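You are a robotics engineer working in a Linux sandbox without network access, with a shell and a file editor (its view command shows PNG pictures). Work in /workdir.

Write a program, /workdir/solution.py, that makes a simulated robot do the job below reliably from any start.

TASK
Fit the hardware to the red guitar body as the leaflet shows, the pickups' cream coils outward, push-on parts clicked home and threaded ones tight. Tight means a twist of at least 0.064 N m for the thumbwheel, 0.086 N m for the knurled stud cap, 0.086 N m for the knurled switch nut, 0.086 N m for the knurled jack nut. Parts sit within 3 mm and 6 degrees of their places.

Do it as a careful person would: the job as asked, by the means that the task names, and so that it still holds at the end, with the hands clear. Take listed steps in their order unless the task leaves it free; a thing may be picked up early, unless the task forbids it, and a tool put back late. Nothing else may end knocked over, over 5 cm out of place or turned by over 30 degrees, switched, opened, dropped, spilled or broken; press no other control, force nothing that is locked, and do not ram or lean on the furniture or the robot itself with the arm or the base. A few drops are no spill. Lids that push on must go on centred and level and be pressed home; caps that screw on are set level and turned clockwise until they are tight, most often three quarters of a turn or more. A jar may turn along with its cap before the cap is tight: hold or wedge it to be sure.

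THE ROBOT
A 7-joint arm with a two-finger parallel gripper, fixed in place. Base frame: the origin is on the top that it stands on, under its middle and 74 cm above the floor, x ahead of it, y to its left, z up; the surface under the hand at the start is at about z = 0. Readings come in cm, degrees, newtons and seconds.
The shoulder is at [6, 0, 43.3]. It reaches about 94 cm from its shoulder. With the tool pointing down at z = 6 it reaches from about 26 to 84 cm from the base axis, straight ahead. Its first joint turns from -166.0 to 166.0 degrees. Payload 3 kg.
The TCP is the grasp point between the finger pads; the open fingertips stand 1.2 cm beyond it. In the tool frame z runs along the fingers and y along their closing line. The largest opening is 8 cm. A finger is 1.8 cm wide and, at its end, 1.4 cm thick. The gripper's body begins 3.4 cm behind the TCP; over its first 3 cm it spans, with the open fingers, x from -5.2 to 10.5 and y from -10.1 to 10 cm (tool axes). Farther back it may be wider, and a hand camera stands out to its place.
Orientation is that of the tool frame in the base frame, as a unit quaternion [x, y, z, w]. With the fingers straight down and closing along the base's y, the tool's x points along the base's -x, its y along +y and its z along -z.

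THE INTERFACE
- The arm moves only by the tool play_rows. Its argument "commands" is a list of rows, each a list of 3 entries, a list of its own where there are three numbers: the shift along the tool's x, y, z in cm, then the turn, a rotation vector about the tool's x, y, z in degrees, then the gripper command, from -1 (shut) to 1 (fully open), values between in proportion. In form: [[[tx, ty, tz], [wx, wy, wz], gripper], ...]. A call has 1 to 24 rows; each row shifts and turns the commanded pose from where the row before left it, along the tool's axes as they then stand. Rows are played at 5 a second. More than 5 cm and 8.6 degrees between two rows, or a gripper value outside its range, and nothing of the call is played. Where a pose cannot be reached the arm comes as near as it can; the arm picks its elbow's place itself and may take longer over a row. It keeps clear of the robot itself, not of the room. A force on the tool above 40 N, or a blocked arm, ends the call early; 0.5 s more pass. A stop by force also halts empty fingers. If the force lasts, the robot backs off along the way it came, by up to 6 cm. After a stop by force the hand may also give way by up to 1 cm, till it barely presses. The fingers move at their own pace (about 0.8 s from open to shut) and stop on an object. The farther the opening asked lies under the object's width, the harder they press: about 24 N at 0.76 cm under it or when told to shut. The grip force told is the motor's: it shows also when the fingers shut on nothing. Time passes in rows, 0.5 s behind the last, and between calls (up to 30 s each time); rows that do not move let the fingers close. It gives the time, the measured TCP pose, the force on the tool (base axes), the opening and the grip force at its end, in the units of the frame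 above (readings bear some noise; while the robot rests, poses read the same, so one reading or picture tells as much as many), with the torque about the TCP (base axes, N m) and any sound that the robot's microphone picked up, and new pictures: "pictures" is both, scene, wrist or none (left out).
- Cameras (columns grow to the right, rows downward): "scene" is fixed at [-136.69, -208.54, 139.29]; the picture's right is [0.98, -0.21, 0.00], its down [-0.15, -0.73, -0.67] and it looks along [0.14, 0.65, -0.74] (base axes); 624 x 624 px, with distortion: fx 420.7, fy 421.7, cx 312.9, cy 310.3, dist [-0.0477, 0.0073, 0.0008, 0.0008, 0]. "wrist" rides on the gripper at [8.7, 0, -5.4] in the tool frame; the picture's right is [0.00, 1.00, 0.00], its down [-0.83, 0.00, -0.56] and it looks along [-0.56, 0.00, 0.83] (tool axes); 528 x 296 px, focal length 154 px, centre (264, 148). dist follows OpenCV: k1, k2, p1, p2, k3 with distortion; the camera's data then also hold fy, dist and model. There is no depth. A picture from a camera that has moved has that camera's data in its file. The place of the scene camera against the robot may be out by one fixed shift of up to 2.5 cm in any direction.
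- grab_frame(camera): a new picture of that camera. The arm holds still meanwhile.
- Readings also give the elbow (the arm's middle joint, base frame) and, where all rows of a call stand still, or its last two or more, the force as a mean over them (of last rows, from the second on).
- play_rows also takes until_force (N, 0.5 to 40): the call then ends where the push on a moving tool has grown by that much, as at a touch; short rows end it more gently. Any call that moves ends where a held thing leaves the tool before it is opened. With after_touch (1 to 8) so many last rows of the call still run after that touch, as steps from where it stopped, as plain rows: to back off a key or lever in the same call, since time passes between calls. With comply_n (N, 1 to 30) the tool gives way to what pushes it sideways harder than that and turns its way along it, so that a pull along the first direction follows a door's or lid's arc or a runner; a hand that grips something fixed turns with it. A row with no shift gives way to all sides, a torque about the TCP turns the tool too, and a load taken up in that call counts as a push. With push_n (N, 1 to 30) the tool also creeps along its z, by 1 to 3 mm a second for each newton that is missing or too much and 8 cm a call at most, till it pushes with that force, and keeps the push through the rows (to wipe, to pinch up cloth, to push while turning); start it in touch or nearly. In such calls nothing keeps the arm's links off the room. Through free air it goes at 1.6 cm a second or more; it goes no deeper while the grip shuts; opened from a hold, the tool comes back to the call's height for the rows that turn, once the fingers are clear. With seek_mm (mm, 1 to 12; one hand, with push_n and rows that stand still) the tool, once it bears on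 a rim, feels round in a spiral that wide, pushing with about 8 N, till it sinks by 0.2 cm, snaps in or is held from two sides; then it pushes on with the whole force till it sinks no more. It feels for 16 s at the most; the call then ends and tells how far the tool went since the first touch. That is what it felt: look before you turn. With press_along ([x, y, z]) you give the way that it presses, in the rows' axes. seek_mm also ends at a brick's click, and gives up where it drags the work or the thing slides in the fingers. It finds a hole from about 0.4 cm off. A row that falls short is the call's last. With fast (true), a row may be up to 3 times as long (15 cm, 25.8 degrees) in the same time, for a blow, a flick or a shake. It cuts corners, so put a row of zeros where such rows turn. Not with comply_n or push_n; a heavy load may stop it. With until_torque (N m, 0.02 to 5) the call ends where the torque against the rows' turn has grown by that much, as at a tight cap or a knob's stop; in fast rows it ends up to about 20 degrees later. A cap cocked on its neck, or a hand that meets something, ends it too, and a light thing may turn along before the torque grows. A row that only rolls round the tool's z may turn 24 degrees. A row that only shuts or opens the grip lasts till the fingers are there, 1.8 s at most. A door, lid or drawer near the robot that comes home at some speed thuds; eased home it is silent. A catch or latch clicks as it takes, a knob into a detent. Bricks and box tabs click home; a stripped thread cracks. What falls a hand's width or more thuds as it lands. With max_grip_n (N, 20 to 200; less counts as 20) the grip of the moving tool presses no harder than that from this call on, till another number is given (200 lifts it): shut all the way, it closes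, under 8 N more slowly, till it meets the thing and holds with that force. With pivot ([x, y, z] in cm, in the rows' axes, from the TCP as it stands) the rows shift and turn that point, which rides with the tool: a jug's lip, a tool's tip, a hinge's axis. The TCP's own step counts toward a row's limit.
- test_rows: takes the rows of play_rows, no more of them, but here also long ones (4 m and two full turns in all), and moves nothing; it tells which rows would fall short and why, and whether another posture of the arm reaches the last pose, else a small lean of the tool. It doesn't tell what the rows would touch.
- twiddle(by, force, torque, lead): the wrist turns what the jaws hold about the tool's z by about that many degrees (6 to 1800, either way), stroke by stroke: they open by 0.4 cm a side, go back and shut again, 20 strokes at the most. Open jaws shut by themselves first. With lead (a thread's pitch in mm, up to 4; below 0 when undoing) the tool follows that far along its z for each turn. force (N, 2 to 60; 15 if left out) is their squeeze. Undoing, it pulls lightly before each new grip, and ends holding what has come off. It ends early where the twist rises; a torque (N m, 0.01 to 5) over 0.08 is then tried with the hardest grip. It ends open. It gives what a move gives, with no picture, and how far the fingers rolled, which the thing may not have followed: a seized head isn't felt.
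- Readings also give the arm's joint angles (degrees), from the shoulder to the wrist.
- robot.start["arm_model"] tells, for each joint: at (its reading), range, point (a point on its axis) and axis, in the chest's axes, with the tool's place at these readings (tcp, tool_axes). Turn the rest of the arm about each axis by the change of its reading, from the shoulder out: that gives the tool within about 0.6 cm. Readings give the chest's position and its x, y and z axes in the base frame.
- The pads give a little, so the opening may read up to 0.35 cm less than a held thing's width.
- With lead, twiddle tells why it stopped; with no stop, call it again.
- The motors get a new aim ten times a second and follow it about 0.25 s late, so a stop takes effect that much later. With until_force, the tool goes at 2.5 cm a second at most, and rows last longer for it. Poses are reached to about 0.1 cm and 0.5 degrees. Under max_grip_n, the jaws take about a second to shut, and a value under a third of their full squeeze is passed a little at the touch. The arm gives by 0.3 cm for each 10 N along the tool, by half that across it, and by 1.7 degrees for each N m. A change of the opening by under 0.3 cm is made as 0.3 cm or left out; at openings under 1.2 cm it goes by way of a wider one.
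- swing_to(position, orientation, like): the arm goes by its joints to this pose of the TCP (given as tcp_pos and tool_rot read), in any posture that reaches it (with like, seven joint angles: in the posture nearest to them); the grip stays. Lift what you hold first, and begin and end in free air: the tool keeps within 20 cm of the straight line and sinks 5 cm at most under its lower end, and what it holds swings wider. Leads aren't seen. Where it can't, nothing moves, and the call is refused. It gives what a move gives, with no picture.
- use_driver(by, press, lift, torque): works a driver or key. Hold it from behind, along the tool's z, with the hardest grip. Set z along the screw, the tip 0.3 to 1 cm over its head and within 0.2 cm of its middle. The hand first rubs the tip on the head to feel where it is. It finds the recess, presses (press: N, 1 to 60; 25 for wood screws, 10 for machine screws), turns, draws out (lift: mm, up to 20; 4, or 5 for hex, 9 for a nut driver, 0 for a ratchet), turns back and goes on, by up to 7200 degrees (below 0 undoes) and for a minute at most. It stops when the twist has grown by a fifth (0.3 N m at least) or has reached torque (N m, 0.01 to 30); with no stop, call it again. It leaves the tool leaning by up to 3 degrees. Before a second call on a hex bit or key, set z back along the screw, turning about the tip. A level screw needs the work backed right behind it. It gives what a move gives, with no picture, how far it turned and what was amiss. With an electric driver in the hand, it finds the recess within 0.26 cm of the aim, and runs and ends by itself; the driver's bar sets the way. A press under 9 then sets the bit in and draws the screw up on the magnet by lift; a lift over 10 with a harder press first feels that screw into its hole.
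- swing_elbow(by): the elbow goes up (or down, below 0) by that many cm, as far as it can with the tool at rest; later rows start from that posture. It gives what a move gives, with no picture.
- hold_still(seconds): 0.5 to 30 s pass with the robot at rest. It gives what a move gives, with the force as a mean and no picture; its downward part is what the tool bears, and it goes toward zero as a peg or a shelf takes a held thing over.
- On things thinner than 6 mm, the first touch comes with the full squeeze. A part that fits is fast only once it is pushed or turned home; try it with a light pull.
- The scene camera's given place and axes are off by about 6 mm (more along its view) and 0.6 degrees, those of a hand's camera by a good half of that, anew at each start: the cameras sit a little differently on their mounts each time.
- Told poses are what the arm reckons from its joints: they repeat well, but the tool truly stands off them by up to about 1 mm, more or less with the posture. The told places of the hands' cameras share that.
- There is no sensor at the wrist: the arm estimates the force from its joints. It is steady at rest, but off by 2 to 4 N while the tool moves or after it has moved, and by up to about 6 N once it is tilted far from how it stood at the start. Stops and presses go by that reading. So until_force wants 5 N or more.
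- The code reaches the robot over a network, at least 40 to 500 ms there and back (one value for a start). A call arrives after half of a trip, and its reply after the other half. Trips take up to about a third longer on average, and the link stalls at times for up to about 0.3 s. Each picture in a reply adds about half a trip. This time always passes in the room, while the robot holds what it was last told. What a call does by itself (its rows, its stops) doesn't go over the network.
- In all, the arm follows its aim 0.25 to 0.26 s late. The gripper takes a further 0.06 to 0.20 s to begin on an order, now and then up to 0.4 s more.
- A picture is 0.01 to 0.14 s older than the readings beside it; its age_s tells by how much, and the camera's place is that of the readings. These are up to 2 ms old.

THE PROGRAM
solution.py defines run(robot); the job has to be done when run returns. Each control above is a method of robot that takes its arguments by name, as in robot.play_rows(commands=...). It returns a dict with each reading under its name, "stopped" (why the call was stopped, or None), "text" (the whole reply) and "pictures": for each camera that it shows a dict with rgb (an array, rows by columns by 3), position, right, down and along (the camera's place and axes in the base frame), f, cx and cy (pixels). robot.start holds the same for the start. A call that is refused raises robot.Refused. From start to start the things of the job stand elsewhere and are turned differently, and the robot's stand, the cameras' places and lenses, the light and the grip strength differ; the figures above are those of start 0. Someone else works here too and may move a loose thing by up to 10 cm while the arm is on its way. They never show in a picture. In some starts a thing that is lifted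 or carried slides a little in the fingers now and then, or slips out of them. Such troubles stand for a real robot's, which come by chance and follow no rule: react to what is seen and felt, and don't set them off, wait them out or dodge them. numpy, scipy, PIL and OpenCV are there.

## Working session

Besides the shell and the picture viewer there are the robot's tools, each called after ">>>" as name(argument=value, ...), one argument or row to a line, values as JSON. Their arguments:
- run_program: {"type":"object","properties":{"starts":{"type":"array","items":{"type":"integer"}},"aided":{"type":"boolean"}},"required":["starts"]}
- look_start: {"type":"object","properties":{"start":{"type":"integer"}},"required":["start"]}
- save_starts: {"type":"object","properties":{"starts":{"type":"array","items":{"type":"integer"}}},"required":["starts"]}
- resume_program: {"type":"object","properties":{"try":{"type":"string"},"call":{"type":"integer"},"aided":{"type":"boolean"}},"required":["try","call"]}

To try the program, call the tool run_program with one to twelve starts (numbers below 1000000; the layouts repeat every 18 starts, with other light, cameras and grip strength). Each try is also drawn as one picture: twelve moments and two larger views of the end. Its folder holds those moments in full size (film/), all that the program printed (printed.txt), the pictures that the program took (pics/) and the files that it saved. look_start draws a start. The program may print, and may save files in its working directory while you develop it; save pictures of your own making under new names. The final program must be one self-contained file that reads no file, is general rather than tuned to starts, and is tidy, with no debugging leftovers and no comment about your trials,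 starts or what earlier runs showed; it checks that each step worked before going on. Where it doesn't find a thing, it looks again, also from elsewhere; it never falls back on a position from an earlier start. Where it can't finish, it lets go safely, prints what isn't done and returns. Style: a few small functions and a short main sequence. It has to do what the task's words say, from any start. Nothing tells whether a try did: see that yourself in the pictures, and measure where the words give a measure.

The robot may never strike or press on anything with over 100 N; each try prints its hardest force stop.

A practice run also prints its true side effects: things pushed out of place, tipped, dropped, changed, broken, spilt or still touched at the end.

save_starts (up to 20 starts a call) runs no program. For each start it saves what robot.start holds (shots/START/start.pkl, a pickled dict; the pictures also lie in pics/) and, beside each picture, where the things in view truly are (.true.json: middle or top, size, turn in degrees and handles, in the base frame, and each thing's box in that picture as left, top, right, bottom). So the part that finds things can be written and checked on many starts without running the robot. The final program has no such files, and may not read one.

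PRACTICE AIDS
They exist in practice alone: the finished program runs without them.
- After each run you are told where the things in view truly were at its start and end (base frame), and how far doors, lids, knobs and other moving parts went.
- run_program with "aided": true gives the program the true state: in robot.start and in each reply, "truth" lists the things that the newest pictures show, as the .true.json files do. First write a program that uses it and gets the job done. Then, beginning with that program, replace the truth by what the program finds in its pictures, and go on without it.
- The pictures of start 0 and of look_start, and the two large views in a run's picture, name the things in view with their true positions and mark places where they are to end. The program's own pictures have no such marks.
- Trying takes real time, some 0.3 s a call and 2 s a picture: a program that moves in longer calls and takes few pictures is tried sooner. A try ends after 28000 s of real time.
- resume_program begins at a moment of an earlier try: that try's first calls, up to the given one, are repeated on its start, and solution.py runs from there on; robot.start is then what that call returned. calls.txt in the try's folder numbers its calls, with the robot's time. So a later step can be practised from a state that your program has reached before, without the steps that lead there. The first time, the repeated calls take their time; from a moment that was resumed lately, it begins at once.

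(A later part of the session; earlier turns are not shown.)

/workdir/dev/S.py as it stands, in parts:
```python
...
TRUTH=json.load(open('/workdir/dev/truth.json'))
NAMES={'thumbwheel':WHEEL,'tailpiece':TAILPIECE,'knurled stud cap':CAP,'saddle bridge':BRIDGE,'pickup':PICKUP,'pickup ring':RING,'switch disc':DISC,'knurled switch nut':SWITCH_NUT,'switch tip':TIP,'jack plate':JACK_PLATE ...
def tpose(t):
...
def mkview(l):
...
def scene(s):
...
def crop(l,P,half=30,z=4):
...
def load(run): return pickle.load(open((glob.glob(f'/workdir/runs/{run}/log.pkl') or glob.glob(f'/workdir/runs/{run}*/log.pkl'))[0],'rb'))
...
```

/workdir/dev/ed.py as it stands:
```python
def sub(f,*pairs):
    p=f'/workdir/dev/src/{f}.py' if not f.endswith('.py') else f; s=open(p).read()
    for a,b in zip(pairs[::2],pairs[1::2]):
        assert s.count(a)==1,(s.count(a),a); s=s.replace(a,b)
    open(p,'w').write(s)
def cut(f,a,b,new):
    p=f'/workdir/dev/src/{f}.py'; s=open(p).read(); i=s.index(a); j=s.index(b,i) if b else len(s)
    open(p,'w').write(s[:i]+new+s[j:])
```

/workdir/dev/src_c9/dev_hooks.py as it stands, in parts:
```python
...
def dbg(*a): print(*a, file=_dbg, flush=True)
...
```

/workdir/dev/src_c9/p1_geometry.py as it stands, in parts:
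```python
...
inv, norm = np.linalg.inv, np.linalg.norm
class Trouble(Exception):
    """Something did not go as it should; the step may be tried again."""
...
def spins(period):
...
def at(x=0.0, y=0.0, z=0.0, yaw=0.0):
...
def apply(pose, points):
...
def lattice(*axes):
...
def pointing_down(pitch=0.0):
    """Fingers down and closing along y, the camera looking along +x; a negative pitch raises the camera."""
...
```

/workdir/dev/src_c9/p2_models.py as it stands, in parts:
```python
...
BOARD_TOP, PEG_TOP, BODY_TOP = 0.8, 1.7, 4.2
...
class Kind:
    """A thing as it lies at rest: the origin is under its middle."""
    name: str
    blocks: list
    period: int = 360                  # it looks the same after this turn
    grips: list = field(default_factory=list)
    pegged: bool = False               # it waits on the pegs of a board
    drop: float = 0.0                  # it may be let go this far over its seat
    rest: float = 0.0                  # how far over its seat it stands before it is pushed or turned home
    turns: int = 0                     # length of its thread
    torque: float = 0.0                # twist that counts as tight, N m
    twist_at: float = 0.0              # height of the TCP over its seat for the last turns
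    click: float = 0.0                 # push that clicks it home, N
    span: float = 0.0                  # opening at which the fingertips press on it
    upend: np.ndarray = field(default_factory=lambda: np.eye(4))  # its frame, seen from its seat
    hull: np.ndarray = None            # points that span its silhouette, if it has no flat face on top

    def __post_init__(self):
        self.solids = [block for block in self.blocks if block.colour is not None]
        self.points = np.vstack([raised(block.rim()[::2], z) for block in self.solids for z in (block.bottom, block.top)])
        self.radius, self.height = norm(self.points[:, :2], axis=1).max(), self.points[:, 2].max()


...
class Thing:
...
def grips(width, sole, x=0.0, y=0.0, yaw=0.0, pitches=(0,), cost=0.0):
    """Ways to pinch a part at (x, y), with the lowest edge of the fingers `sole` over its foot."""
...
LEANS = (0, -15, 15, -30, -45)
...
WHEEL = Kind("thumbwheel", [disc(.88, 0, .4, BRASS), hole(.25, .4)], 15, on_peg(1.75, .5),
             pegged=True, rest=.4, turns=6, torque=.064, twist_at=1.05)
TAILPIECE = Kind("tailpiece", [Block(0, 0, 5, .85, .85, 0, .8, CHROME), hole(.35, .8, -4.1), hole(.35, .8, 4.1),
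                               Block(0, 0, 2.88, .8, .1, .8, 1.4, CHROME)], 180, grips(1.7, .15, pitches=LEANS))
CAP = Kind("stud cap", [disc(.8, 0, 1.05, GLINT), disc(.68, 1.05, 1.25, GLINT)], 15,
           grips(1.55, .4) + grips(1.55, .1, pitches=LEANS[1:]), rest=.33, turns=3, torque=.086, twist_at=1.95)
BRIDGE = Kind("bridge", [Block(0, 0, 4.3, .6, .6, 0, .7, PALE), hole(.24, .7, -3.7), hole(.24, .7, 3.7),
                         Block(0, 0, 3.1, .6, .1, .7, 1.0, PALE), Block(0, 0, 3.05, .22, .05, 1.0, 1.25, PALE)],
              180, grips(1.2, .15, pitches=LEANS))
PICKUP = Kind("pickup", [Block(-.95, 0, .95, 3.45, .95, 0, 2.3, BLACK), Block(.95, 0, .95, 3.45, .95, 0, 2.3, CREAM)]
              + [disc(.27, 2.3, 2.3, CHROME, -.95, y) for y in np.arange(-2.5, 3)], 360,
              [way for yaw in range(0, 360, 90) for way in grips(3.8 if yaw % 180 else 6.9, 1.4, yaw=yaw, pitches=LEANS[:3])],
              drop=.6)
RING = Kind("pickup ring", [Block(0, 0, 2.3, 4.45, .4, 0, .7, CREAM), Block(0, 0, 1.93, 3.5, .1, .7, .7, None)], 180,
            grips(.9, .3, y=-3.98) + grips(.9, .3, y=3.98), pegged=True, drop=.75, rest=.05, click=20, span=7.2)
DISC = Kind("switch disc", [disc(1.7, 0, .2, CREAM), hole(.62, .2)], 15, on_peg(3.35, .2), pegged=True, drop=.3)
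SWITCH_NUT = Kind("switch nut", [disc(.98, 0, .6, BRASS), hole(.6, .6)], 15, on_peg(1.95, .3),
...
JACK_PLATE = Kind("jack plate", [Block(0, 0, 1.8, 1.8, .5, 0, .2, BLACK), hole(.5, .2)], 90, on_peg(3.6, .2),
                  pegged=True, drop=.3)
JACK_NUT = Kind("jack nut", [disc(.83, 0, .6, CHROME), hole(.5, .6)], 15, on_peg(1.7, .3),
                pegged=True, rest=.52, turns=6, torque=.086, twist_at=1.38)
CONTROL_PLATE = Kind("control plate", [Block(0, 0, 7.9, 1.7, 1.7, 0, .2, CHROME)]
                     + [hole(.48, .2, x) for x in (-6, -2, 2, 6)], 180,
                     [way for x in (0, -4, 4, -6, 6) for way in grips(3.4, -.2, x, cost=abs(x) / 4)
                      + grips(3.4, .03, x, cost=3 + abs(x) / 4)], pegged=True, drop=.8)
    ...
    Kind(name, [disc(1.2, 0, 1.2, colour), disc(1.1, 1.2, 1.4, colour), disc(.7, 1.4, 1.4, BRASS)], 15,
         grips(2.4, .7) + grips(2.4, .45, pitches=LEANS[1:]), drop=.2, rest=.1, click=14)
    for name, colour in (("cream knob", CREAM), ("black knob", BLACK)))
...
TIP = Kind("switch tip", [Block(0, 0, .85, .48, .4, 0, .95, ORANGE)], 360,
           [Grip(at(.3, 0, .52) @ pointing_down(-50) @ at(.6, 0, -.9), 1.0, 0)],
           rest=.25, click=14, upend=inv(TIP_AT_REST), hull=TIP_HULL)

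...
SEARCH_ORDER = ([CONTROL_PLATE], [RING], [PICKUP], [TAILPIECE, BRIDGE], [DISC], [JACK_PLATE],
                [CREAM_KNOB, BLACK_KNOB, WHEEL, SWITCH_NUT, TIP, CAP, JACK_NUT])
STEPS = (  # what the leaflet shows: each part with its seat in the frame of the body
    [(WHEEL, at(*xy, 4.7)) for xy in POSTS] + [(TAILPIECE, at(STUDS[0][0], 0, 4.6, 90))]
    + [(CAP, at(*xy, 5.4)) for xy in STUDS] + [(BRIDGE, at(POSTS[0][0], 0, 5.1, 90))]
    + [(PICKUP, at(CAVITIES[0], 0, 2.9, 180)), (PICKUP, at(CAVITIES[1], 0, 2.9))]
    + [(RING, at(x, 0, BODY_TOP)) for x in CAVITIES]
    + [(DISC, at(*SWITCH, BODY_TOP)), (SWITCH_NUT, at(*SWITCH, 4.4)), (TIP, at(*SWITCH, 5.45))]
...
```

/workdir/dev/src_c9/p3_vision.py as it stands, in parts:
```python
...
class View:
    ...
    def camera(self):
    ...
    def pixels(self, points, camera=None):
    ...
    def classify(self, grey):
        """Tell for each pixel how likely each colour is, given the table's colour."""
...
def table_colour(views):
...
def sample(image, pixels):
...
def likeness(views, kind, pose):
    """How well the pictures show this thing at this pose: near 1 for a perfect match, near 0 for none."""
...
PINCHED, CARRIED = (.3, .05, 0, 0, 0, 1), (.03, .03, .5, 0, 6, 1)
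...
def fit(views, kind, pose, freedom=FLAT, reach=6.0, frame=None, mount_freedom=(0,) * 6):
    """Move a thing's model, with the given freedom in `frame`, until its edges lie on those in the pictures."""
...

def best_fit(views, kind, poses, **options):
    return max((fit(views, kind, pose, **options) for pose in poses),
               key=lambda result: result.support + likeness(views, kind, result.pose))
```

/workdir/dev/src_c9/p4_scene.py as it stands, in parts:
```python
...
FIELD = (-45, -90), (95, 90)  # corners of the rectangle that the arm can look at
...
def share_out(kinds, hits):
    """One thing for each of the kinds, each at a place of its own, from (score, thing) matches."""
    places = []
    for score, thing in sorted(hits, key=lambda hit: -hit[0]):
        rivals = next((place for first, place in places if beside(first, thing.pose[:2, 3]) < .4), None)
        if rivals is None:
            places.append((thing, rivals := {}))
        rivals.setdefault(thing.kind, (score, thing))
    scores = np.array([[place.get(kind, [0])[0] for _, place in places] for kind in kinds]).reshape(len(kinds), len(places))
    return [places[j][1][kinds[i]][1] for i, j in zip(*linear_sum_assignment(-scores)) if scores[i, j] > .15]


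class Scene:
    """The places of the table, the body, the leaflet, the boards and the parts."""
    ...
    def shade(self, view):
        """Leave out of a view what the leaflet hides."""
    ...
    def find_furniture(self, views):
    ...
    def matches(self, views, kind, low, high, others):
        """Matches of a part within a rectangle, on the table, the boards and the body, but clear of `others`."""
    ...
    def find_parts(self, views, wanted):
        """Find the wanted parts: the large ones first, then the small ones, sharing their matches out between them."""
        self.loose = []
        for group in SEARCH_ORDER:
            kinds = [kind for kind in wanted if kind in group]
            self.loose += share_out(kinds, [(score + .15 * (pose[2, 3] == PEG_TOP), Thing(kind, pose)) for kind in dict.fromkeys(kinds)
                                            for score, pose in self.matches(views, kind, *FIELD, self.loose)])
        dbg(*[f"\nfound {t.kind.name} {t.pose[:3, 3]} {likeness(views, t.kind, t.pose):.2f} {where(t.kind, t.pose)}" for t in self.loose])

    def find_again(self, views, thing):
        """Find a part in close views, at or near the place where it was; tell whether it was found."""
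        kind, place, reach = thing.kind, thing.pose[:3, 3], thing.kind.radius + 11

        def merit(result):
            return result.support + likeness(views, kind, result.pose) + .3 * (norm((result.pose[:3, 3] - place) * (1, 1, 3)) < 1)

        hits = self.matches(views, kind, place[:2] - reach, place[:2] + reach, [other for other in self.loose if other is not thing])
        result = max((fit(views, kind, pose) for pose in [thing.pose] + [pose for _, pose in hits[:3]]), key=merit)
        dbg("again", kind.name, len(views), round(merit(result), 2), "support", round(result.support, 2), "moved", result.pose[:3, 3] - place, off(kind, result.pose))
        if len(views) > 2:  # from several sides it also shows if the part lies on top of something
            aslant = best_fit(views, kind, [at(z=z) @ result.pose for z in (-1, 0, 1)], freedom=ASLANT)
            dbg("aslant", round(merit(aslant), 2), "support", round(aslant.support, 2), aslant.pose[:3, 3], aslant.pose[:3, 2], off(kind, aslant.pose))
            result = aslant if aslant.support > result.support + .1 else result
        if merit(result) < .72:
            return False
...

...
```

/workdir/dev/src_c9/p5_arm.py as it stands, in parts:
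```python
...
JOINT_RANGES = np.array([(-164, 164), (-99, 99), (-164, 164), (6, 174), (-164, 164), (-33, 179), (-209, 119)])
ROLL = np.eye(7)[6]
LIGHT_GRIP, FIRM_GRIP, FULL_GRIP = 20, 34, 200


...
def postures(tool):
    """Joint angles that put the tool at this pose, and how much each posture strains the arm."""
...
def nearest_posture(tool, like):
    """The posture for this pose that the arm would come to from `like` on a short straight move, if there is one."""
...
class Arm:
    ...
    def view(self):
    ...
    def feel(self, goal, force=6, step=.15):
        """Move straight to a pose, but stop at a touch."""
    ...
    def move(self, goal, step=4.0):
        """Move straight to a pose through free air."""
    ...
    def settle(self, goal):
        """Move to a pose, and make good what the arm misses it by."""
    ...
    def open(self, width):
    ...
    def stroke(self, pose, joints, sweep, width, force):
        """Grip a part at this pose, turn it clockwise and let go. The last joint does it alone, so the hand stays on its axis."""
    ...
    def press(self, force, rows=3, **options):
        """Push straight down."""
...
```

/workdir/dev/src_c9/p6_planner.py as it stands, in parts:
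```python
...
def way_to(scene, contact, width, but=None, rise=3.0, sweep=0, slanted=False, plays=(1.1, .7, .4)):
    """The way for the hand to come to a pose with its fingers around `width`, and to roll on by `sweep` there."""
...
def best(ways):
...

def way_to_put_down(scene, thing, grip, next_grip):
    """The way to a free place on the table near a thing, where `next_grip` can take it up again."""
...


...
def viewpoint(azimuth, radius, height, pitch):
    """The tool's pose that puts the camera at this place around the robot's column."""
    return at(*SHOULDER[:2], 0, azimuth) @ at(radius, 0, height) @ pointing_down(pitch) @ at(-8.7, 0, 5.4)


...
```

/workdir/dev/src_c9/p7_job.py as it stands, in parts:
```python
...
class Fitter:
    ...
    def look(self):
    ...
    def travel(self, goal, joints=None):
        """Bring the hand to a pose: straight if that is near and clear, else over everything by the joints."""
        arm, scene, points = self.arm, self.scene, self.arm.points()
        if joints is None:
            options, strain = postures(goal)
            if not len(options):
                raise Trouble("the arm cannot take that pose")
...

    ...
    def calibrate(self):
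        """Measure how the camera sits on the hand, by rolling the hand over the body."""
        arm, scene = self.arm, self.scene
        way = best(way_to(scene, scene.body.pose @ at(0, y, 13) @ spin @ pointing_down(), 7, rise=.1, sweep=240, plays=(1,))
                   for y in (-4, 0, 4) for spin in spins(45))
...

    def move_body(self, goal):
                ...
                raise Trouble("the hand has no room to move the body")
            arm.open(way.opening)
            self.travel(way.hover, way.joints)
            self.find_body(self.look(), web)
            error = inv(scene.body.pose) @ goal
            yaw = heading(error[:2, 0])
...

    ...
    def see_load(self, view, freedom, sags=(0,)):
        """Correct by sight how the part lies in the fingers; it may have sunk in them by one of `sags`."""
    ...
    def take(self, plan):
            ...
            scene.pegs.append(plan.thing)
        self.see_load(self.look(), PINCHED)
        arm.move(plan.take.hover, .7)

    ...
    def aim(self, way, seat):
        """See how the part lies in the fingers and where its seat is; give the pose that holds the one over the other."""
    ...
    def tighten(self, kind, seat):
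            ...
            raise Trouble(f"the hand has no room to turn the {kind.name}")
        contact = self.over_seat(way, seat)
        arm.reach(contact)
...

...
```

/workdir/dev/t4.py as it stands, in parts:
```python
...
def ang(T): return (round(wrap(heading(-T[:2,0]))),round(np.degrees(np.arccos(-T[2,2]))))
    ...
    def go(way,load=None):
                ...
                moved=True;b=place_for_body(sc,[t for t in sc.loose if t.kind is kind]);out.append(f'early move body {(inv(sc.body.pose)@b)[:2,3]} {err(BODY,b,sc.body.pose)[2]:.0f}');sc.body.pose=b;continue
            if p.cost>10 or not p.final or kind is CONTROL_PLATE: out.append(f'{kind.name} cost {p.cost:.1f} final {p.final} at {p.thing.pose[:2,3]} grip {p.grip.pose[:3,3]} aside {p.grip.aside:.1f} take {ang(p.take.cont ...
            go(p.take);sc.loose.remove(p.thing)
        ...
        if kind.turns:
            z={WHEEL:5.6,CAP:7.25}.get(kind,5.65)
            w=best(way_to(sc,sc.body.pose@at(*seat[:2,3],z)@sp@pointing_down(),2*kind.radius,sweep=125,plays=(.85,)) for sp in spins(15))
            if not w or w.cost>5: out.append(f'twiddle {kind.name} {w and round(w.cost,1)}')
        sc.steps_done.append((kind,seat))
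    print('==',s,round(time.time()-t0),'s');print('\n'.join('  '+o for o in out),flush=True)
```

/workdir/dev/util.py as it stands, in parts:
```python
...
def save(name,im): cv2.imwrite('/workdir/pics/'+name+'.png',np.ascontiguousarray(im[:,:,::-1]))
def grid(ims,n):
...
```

```bash
cd /workdir/dev; python mksurveys.py 036 037 038 039 | cut -c1-900; cat > t26.py <<'EOF'
# top matches of the large parts in logged surveys, with edge support
from S import *
import sys
np.set_printoptions(precision=2,suppress=True,linewidth=200)
SV=pickle.load(open('surveys.pkl','rb'))
part=int(sys.argv[1]);pat=sys.argv[2] if len(sys.argv)>2 else ''
out=[]
for n,((r,i),d) in enumerate(SV.items()):
    if n%2!=part or not 12<len(d['pics'])<26 or pat not in r or d['step']>5: continue
    V=[mkview(l) for l in d['pics']]
    g=table_colour(V[:12]);sc=Scene();t0=time.time();sc.steps_done=STEPS[:d['step']]
    for v in V: v.classify(g);v.mount=d['mount'] if d['mount'] is not None else np.zeros(6)
    sc.find_furniture(V[:12])
    for v in V[12:]: v.mount=V[0].mount;sc.shade(v)
    wanted=[k for k,_ in STEPS[d['step']:]]
    for group in SEARCH_ORDER:
        kinds=[k for k in wanted if k in group];hits=[]
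        for kind in dict.fromkeys(kinds):
            ms=sc.matches(V,kind,*FIELD,sc.loose);hits+=[(s+.15*(p[2,3]==PEG_TOP),Thing(kind,p)) for s,p in ms]
            if kind.pegged: continue
            for s,p in ms[:5]:
                near=sorted(V,key=lambda v:norm(v.camera[:3,3]-p[:3,3]))
                near=[v for v in near if sample(v.free,v.pixels(p[None,:3,3])[None])[0,0]>.5][:3]
                if not near: continue
                f=fit(near,kind,p,reach=3)
                ok=min([norm(p[:2,3]-u['centre'][:2]) for u in d['truth'] if NAMES.get(u['name']) is kind],default=9)<.8
                anyp=min([norm(p[:2,3]-u['centre'][:2]) for u in d['truth']],default=9)<.8
                out.append((r,i,kind.name,ok,anyp,s,f.support,likeness(near,kind,f.pose),p[:3,3]))
        sc.loose+=share_out(kinds,hits)
pickle.dump(out,open(f'/tmp/t26_{part}.pkl','wb'))
EOF
(OMP_NUM_THREADS=1 python t26.py 0 & OMP_NUM_THREADS=1 python t26.py 1; wait); python - <<'EOF'
import pickle,numpy as np
np.set_printoptions(precision=2,suppress=True,linewidth=200)
O=pickle.load(open('/tmp/t26_0.pkl','rb'))+pickle.load(open('/tmp/t26_1.pkl','rb'))
for k in dict.fromkeys(o[2] for o in O):
    T=np.array([o[5:8] for o in O if o[2]==k and o[3]]);F=np.array([o[5:8] for o in O if o[2]==k and not o[4]]).reshape(-1,3)
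    print(k,len(T),len(F));print('   true  low ',np.sort(T,0)[:3].T.ravel(), 'sum',np.sort(T[:,0]+T[:,1])[:3])
    if len(F)>2: print('   false high',np.sort(F,0)[::-1][:3].T.ravel(),'sum',np.sort(F[:,0]+F[:,1])[::-1][:3])
EOF
```

```text
31 [('1', 0, 0, 19), ('1', 66, 7, 17), ('1', 143, 17, 17), ('10', 0, 0, 18), ('11', 0, 0, 18), ('11', 60, 6, 17), ('11', 158, 19, 17), ('12', 0, 0, 18), ('12', 95, 12, 17), ('4', 0, 0, 19), ('6', 0, 0, 18), ('18', 0, 0, 16), ('21', 0, 0, 19), ('24', 0, 0, 18), ('24', 58, 4, 17), ('24', 76, 4, 19), ('24', 96, 4, 18), ('24', 115, 4, 17), ('24', 133, 4, 19), ('25', 0, 0, 17), ('27', 0, 0, 17), ('27', 58, 5, 17), ('27', 81, 5, 17), ('27', 157, 12, 17), ('32', 0, 0, 17), ('32', 73, 7, 18), ('32', 145, 12, 17), ('32', 172, 12, 17), ('32', 198, 12, 18), ('32', 244, 12, 17), ('32', 262, 12, 17)]
pickup 39 56
   true  low  [0.3  0.31 0.31 0.54 0.54 0.56 0.31 0.32 0.33] sum [0.87 0.91 0.92]
   false high [0.44 0.42 0.42 0.58 0.57 0.56 0.49 0.49 0.47] sum [1.   0.98 0.96]
tailpiece 12 19
   true  low  [0.49 0.52 0.54 0.32 0.36 0.37 0.52 0.59 0.59] sum [0.9  0.92 0.93]
   false high [0.51 0.49 0.46 0.4  0.32 0.3  0.52 0.48 0.47] sum [0.9  0.76 0.76]
bridge 19 53
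   true  low  [0.34 0.39 0.42 0.35 0.37 0.39 0.43 0.49 0.51] sum [0.81 0.83 0.84]
   false high [0.47 0.45 0.44 0.41 0.35 0.28 0.49 0.49 0.47] sum [0.88 0.7  0.67]
stud cap 28 34
   true  low  [0.19 0.19 0.2  0.35 0.38 0.41 0.12 0.13 0.19] sum [0.54 0.61 0.67]
   false high [0.47 0.43 0.39 0.42 0.42 0.31 0.5  0.48 0.45] sum [0.75 0.7  0.7 ]
switch tip 19 70
   true  low  [0.29 0.39 0.42 0.31 0.32 0.32 0.29 0.3  0.3 ] sum [0.62 0.78 0.78]
   false high [0.16 0.15 0.14 0.33 0.33 0.32 0.12 0.11 0.11] sum [0.5  0.45 0.44]
cream knob 38 6
   true  low  [0.45 0.45 0.46 0.39 0.43 0.44 0.48 0.49 0.49] sum [0.93 0.94 0.94]
   false high [0.12 0.11 0.11 0.25 0.24 0.22 0.12 0.12 0.12] sum [0.37 0.36 0.33]
black knob 38 9
   true  low  [0.24 0.29 0.36 0.35 0.37 0.44 0.24 0.3  0.38] sum [0.71 0.75 0.85]
   false high [0.15 0.14 0.13 0.18 0.16 0.15 0.15 0.15 0.13] sum [0.29 0.29 0.29]
```

```bash
cd /workdir/dev; python - <<'EOF'
import pickle,numpy as np
np.set_printoptions(precision=2,suppress=True,linewidth=200)
O=pickle.load(open('/tmp/t26_0.pkl','rb'))+pickle.load(open('/tmp/t26_1.pkl','rb'))
for k in ('stud cap','bridge','tailpiece'):
  for key in dict.fromkeys(o[:2] for o in O):
    T=[o for o in O if o[2]==k and o[:2]==key and o[3]];F=[o for o in O if o[2]==k and o[:2]==key and not o[4]]
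    if not T and F: print(k,key,'NO TRUE',[np.r_[o[5:8],o[8]] for o in F[:2]])
    elif F and max(o[5]+o[6] for o in F)>min(o[5]+o[6] for o in T)-.15 or F and max(o[5] for o in F)>min(o[5] for o in T)-.05: print(k,key,'T',*[np.r_[o[5:8],o[8]] for o in T],'F',*[np.r_[o[5:8],o[8]] for o in F[:2]])
EOF
```

```text
stud cap ('039_start24', 58) NO TRUE [array([ 0.19,  0.21,  0.21, 10.  , 20.2 ,  0.  ]), array([  0.17,   0.29,   0.05,  10.4 , -53.6 ,   0.  ])]
stud cap ('039_start24', 133) T [ 0.31  0.41  0.35  9.2  19.8   0.  ] F [  0.3    0.19   0.32  10.   -53.4    0.  ] [  0.14   0.17   0.14  29.   -49.2    0.  ]
stud cap ('039_start24', 0) T [ 0.73  0.5   0.74 25.37 17.    0.  ] [ 0.2   0.51  0.13 15.57 16.2   0.  ] F [  0.19   0.24   0.1   10.37 -53.8    0.  ]
stud cap ('039_start24', 76) T [ 0.19  0.35  0.19  9.4  19.8   0.  ] F [  0.3    0.19   0.34  10.   -53.4    0.  ] [  0.12   0.16   0.13  29.   -49.2    0.  ]
stud cap ('039_start24', 115) T [ 0.3   0.43  0.34  9.6  20.    0.  ] F [  0.39   0.26   0.35  51.35 -24.23   0.8 ] [  0.32   0.26   0.33  51.15 -29.23   0.8 ]
bridge ('039_start27', 0) T [ 0.34  0.52  0.43  8.73 61.63  0.  ] F [  0.42   0.19   0.43  40.1  -17.1    0.8 ] [ 0.27  0.35  0.28  9.33 63.63  0.  ]
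bridge ('039_start27', 81) T [ 0.39  0.51  0.49  8.9  61.8   0.  ] F [  0.43   0.15   0.45  40.14 -17.08   0.8 ] [  0.42   0.23   0.38  40.14 -25.08   0.8 ]
bridge ('038_start10', 0) T [ 0.53  0.46  0.66 13.5  53.2   0.  ] F [ 0.47  0.41  0.47 20.3  40.2   0.  ] [  0.43   0.22   0.44  45.86 -22.61   0.8 ]
bridge ('039_start27', 58) T [ 0.42  0.39  0.51  8.9  61.6   0.  ] F [  0.42   0.19   0.43  40.1  -17.08   0.8 ] [ 0.2   0.15  0.19 37.01 58.99  0.8 ]
```

```bash
cd /workdir/dev; cat > e.py <<'EOF'
from ed import *
# ---- survey: rank by edge support too
sub('p3_vision','''def best_fit(views''','''def edge_support(views, kind, pose):
    """How well the nearest views that show this place bear out the edges of a thing there."""
    showing = [view for view in views if sample(view.free, view.pixels(pose[None, None, :3, 3])) > .5]
    nearest = sorted(showing, key=lambda view: norm((view.camera - pose)[:3, 3]))[:3]
    return fit(nearest, kind, pose, reach=3).support if nearest else 0


def best_fit(views''')
sub('p4_scene','''            self.loose += share_out(kinds, [(score + .15 * (pose[2, 3] == PEG_TOP), Thing(kind, pose)) for kind in dict.fromkeys(kinds)
                                            for score, pose in self.matches(views, kind, *FIELD, self.loose)])
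''','''            self.loose += share_out(kinds, [
                (score + edge_support(views, kind, pose) + .15 * (pose[2, 3] == PEG_TOP), Thing(kind, pose))
                for kind in dict.fromkeys(kinds) for score, pose in self.matches(views, kind, *FIELD, self.loose)[:12]])
''','if scores[i, j] > .15]','if scores[i, j] > .45]',
'        if merit(result) < .72:','        if merit(result) < .72 or result.support < .22:')
# ---- presses
sub('p2_models','''    span: float = 0.0                  # opening at which the fingertips press on it
''','''    presses: list = ()                 # ways to set the fingertips on it for that
''','rest=.05, click=20, span=7.2)','''rest=.05, click=20,
            presses=grips(7.2, .7, pitches=LEANS) + grips(4.1, .7, yaw=90, pitches=LEANS, cost=4))''',
'drop=.2, rest=.1, click=14)','''drop=.2, rest=.1, click=14,
         presses=grips(0, 1.4, pitches=LEANS))''',
'rest=.25, click=14, upend','rest=.7, click=20, presses=grips(0, 1.68, pitches=LEANS), upend')
sub('p6_planner','''def way_to_put_down(''','''def way_to_turn(scene, kind, seat):
    """The way to a threaded part on its seat, and how far the hand can roll there in one stroke."""
    contacts = scene.body.pose @ seat @ at(z=kind.twist_at) @ spins(15) @ pointing_down()
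    for sweep in (270, 180, 120, 60):
        if way := best(way_to(scene, contact, 2 * kind.radius, sweep=sweep, plays=(.85,)) for contact in contacts):
            return way, sweep
    raise Trouble(f"the hand has no room to turn the {kind.name}")


def way_to_press(scene, kind, seat):
    """The way to set the fingertips on a part on its seat."""
    ways = [(grip.cost, way_to(scene, scene.body.pose @ seat @ spin @ grip.pose, grip.width, plays=(0,)))
            for grip in kind.presses for spin in spins(180 if grip.width else 30)]
    if way := best(way._replace(cost=way.cost + cost) for cost, way in ways if way):
        return way
    raise Trouble(f"the hand has no room to press the {kind.name}")


def way_to_put_down(''')
cut('p7_job','''        arm, scene = self.arm, self.scene
        contacts = scene.body.pose @ seat @ at(z=kind.twist_at)''','''        contact = self.over_seat(way, seat)''','''        arm, (way, sweep) = self.arm, way_to_turn(self.scene, kind, seat)
''')
cut('p7_job','''        arm, scene = self.arm, self.scene
        height = apply(kind.upend''','''        arm.open(way.opening)
        self.travel(way.hover, way.joints)
        arm.feel(at(z=-.5)''','''        """Push a part home with the fingertips."""
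        arm, way = self.arm, way_to_press(self.scene, kind, seat)
''')
# ---- travel
sub('p7_job','''        if joints is None:
            options, strain = postures(goal)
''','''        joints = None if joints is None else nearest_posture(goal, joints)
        if joints is None:
            options, strain = postures(goal)
''','''"""Bring the hand to a pose: straight if that is near and clear, else over everything by the joints."""''',
'''"""Bring the hand to a pose, in a posture like `joints`: straight if that is near and clear, else over everything."""''')
# ---- tip
sub('p3_vision','''def edge_support(''','''def mouth_offset(view, pose):
    """How far to one side the open end of the lying switch tip is: the fingers may pinch it askew."""
    across = np.linspace(-.9, .9, 37)
    shown = np.log(sample(view.rgb, view.pixels(apply(pose, lattice((-.8, -.7, -.6), across, (.47,))[:, :, 0]))) + 8) @ (1, 0, -1)
    orange = np.clip(shown - np.median(shown[:, np.abs(across) > .78]) - .15, 0, .35)
    return np.clip((orange * across).sum() / (orange.sum() + 1), -.25, .25)


def edge_support(''')
sub('p7_job','''        self.see_load(self.look(), PINCHED)
''','''        self.see_load(view := self.look(), PINCHED)
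        if arm.load.kind is TIP:
            arm.load.pose = arm.load.pose @ at(y=mouth_offset(view, arm.pose @ arm.load.pose))
            dbg("mouth", (arm.load.pose @ plan.grip.pose)[:3, 3])
''')
cut('p7_job','''        self.travel(way.hover, way.joints)
        arm.clicks = 0
        for _ in range(3):''','''        arm.open(way.opening)
        arm.move(hover, 1)

    def over_seat''','''        lookout = at(z=max(0, 13.5 - apply(way.hover, CAMERA)[2])) @ way.hover
        arm.clicks = 0
        for _ in range(3):
            self.travel(lookout, way.joints)
            hover = self.aim(way, seat)
            contact = at(z=-descent) @ hover
            arm.settle(hover)
            arm.feel(at(z=0 if dropped else -.6) @ contact)
            dbg("touch", kind.name, bool(arm.stopped), dropped, (arm.pose - contact)[:3, 3])
            if arm.pose[2, 3] > contact[2, 3] + .28:
                arm.press(9, seek_mm=3)
                dbg("sought", (arm.pose - contact)[:3, 3])
            sunk = arm.pose[2, 3] < contact[2, 3] + .28
            if sunk and not dropped and not arm.clicks:
                arm.press(kind.click or 5, 9 if kind.click else 3)
                dbg("pressed", arm.clicks, (arm.pose - contact)[:3, 3])
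            if arm.clicks or sunk and kind is not TIP:  # the tip stands on its lever only once it has clicked
                break
            arm.move(hover, 1)
        else:
            raise Trouble(f"the {kind.name} does not go onto its seat")
''')
sub('p5_arm','ROLL = np.eye(7)[6]\n','ROLL = np.eye(7)[6]\nCAMERA = np.array([8.7, 0, -5.4])  # in the tool frame\n')
sub('p6_planner','@ at(-8.7, 0, 5.4)','@ at(*-CAMERA)')
sub('p7_job','@ at(-8.7, 0, 5.4)','@ at(*-CAMERA)')
sub('/workdir/dev/t4.py','''            z={WHEEL:5.6,CAP:7.25}.get(kind,5.65)
            w=best(way_to(sc,sc.body.pose@at(*seat[:2,3],z)@sp@pointing_down(),2*kind.radius,sweep=125,plays=(.85,)) for sp in spins(15))
            if not w or w.cost>5: out.append(f'twiddle {kind.name} {w and round(w.cost,1)}')
''','''            try:
                w,sw=way_to_turn(sc,kind,seat);go(w)
                if w.cost>6 or sw<180: out.append(f'turn {kind.name} {w.cost:.1f} sweep {sw}')
            except Trouble as e: out.append(f'FAIL {e}')
        if kind.click:
            try:
                w=way_to_press(sc,kind,seat);go(w)
                if w.cost>7: out.append(f'press {kind.name} {w.cost:.1f} {w.opening} {ang(w.contact)}')
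            except Trouble as e: out.append(f'FAIL {e}')
''',"if p.cost>10 or not p.final or kind is CONTROL_PLATE:","if p.cost>16:")
EOF
python e.py; export OMP_NUM_THREADS=1; (python t4.py 0 1 2 3 4 5 6 7 8 > /tmp/a.txt 2>&1 & python t4.py 9 10 11 12 13 14 15 16 17 > /tmp/b.txt 2>&1; wait); cat /tmp/a.txt /tmp/b.txt | cut -c1-210
```

```text
== 0 29 s
     high route [40.    0.   20.34] [37.  66.   9.7]
== 1 24 s
     high route [49.71  0.   20.34] [36.9 50.7  9.7]
== 2 26 s
     high route [49.71  0.   20.34] [27.7 50.   9.7]
== 3 27 s
     high route [49.71  0.   20.34] [39.1 42.3  9.7]
  move body [-3. -2.] -22
  press pickup ring 9.1 4.1 (155, 0)
== 4 24 s
     high route [49.71  0.   20.34] [37.1 47.8  9.7]
  move body [-1. -0.] -14
== 5 25 s
     high route [49.71  0.   20.34] [34.2 45.1  9.7]
  move body [-2. -1.] -26
  press pickup ring 8.9 4.1 (157, 0)
== 6 37 s
     high route [49.71  0.   20.34] [40.6 30.6  9.7]
  FAIL the stud cap is out of reach
  early move body [ 3. -2.] -24
== 7 24 s
     high route [59.71  0.   20.34] [71.6 12.   9.7]
== 8 22 s
     high route [59.71  0.   20.34] [58.3 13.1  9.7]
== 9 26 s
     high route [49.71  0.   20.34] [31.7 56.4  9.7]
== 10 30 s
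     high route [49.71  0.   20.34] [29.6 47.6  9.7]
     high route [35.13 21.56 23.2 ] [62.19 34.64 23.47]
     high route [62.19 34.64 23.57] [51.76 50.1  23.57]
== 11 24 s
     high route [49.71  0.   20.34] [33.4 56.2  9.7]
== 12 27 s
     high route [49.71  0.   20.34] [31.1 52.7  9.7]
== 13 24 s
     high route [49.71  0.   20.34] [30.1 56.4  9.7]
== 14 29 s
     high route [59.71  0.   20.34] [65.4 20.1  9.7]
== 15 25 s
     high route [54.71  0.   20.34] [32.  50.5  9.7]
  move body [-0.  0.] -8
== 16 28 s
     high route [54.71  0.   20.34] [33.3 30.   9.7]
  turn stud cap 6.4 sweep 270
  move body [ 1.  -1.5] -26
== 17 24 s
     high route [49.71  0.   20.34] [34.1 58.5  9.7]
```

```bash
cd /workdir/dev; export OMP_NUM_THREADS=1; time (python t18.py 0 > /tmp/a.txt 2>&1 & python t18.py 1 > /tmp/b.txt 2>&1; wait); cat /tmp/a.txt /tmp/b.txt | cut -c1-210
```

```text
038_start1 0 0 32 missing 0 []
038_start1 143 17 7 missing 0 []
038_start11 0 0 32 missing 0 [('jack nut', array([32.4, 51.1,  1.7]))]
038_start11 158 19 5 missing 0 []
038_start12 95 12 13 missing 0 []
038_start6 0 0 26 missing 0 []
039_start21 0 0 31 missing 0 []
039_start24 58 4 27 missing 1 []
039_start24 96 4 30 missing 0 []
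039_start24 133 4 30 missing 0 []
039_start27 0 0 28 missing 0 []
039_start27 81 5 27 missing 0 []
039_start32 0 0 40 missing 0 []
039_start32 145 12 18 missing 0 []
039_start32 198 12 18 missing 0 []
039_start32 262 12 16 missing 1 []
038_start1 66 7 25 missing 0 []
038_start10 0 0 33 missing 0 [('jack nut', array([29.9, 37.4,  1.7]))]
038_start11 60 6 23 missing 0 [('jack nut', array([32.3, 51.1,  1.7]))]
038_start12 0 0 28 missing 0 []
038_start4 0 0 30 missing 0 []
039_start18 0 0 27 missing 0 [('jack nut', array([37.6, 60.8,  1.7]))]
039_start24 0 0 31 missing 0 []
039_start24 76 4 29 missing 0 []
039_start24 115 4 34 missing 0 []
039_start25 0 0 39 missing 0 []
039_start27 58 5 27 missing 0 []
039_start27 157 12 14 missing 0 []
039_start32 73 7 30 missing 0 []
039_start32 172 12 16 missing 0 []
039_start32 244 12 15 missing 1 []
real	6m45.064s
user	12m49.712s
sys	0m10.965s
```

```bash
cd /workdir/dev; cat > t27.py <<'EOF'
from S import *
import sys
np.set_printoptions(precision=2,suppress=True,linewidth=200)
SV=pickle.load(open('surveys.pkl','rb'))
ims=[]
for key in [('038_start11',0),('038_start10',0),('039_start18',0)]:
    d=SV[key];V=[mkview(l) for l in d['pics']]
    g=table_colour(V[:12]);sc=Scene()
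    for v in V: v.classify(g)
    sc.find_furniture(V[:12])
    for v in V[12:]: v.mount=V[0].mount;sc.shade(v)
    sc.loose=[Thing(NAMES[t['name']],tpose(t)) for t in d['truth'] if t['name'] in NAMES and NAMES[t['name']] in (CONTROL_PLATE,RING,PICKUP,TAILPIECE,BRIDGE,DISC,JACK_PLATE)]
    print(key,[(t['name'],t['centre']) for t in d['truth'] if 'nut' in t['name'] or 'wheel' in t['name'] or 'jack' in t['name']])
    for s,p in sc.matches(V,JACK_NUT,*FIELD,sc.loose)[:6]:
        print('  ',round(s,2),round(edge_support(V,JACK_NUT,p),2),p[:3,3])
    b=min(sc.boards,key=lambda b:norm(b.pose[:2,3]-[t for t in d['truth'] if t['name']=='knurled jack nut'][0]['centre'][:2]))
    l=min(d['pics'],key=lambda l:norm(mkview(l).camera[:3,3]-b.pose[:3,3]));ims.append(crop(l,b.pose[:3,3],60,3))
save('a',grid(ims,3))
EOF
python t27.py
```

```text
('038_start11', 0) [('jack plate', [37.9, 50.6, 1.8]), ('knurled switch nut', [39.8, -12.3, 2.0]), ('thumbwheel', [33.4, 56.2, 1.9]), ('thumbwheel', [34.4, 61.1, 1.9])]
   0.36 0.2 [26.37 47.27  0.  ]
   0.34 0.66 [32.35 51.12  1.7 ]
   0.32 0.28 [22.17 44.67  0.  ]
   0.28 0.4 [32.15 51.12  0.8 ]
   0.1 0.21 [ 37.77 -34.93   0.  ]Traceback (most recent call last):
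  File "/workdir/dev/t27.py", line 16, in <module>
    b=min(sc.boards,key=lambda b:norm(b.pose[:2,3]-[t for t in d['truth'] if t['name']=='knurled jack nut'][0]['centre'][:2]))
  File "/workdir/dev/t27.py", line 16, in <lambda>
    b=min(sc.boards,key=lambda b:norm(b.pose[:2,3]-[t for t in d['truth'] if t['name']=='knurled jack nut'][0]['centre'][:2]))
                                                   ~~~~~~~~~~~~~~~~~~~~~~~~~~~~~~~~~~~~~~~~~~~~~~~~~~~~~~~~^^^
IndexError: list index out of range
```

View /workdir/pics/a.png

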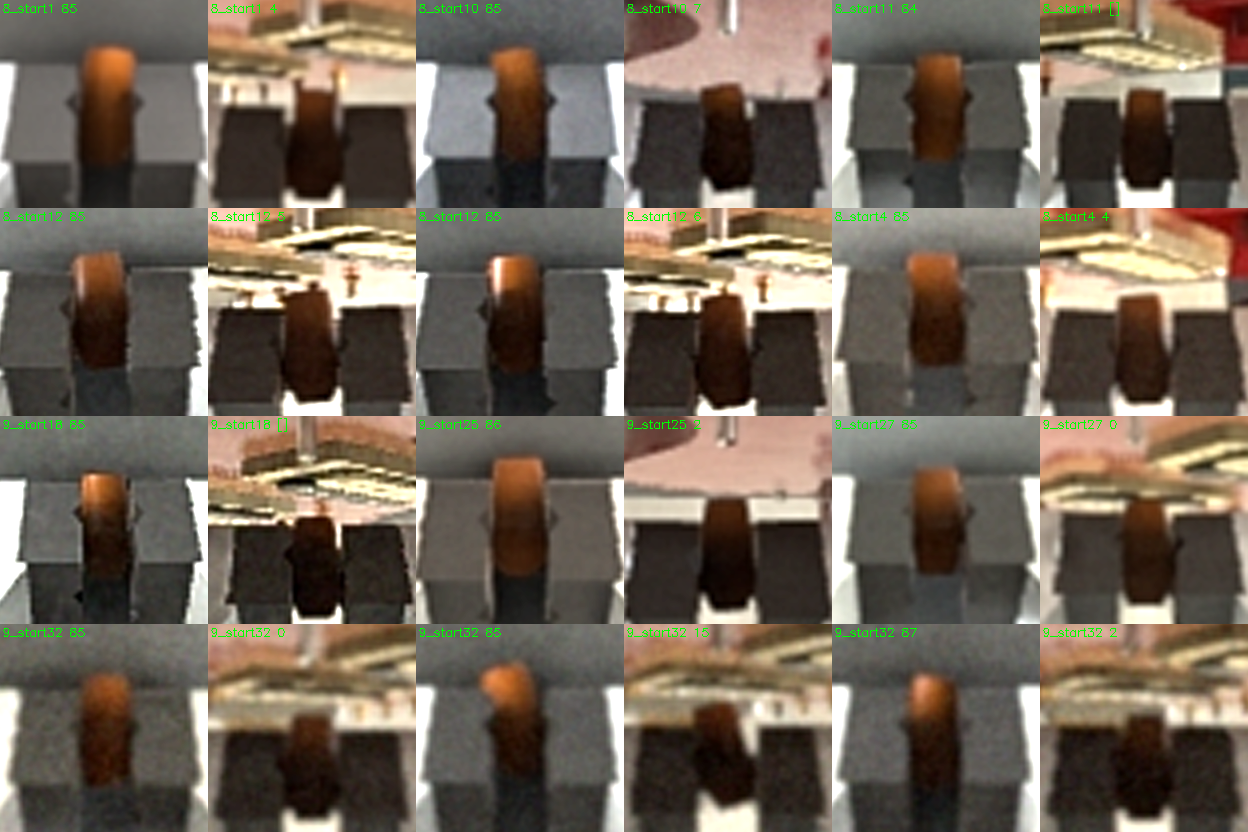

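```bash
cd /workdir/dev; python build.py
```

```text
1638 lines
```

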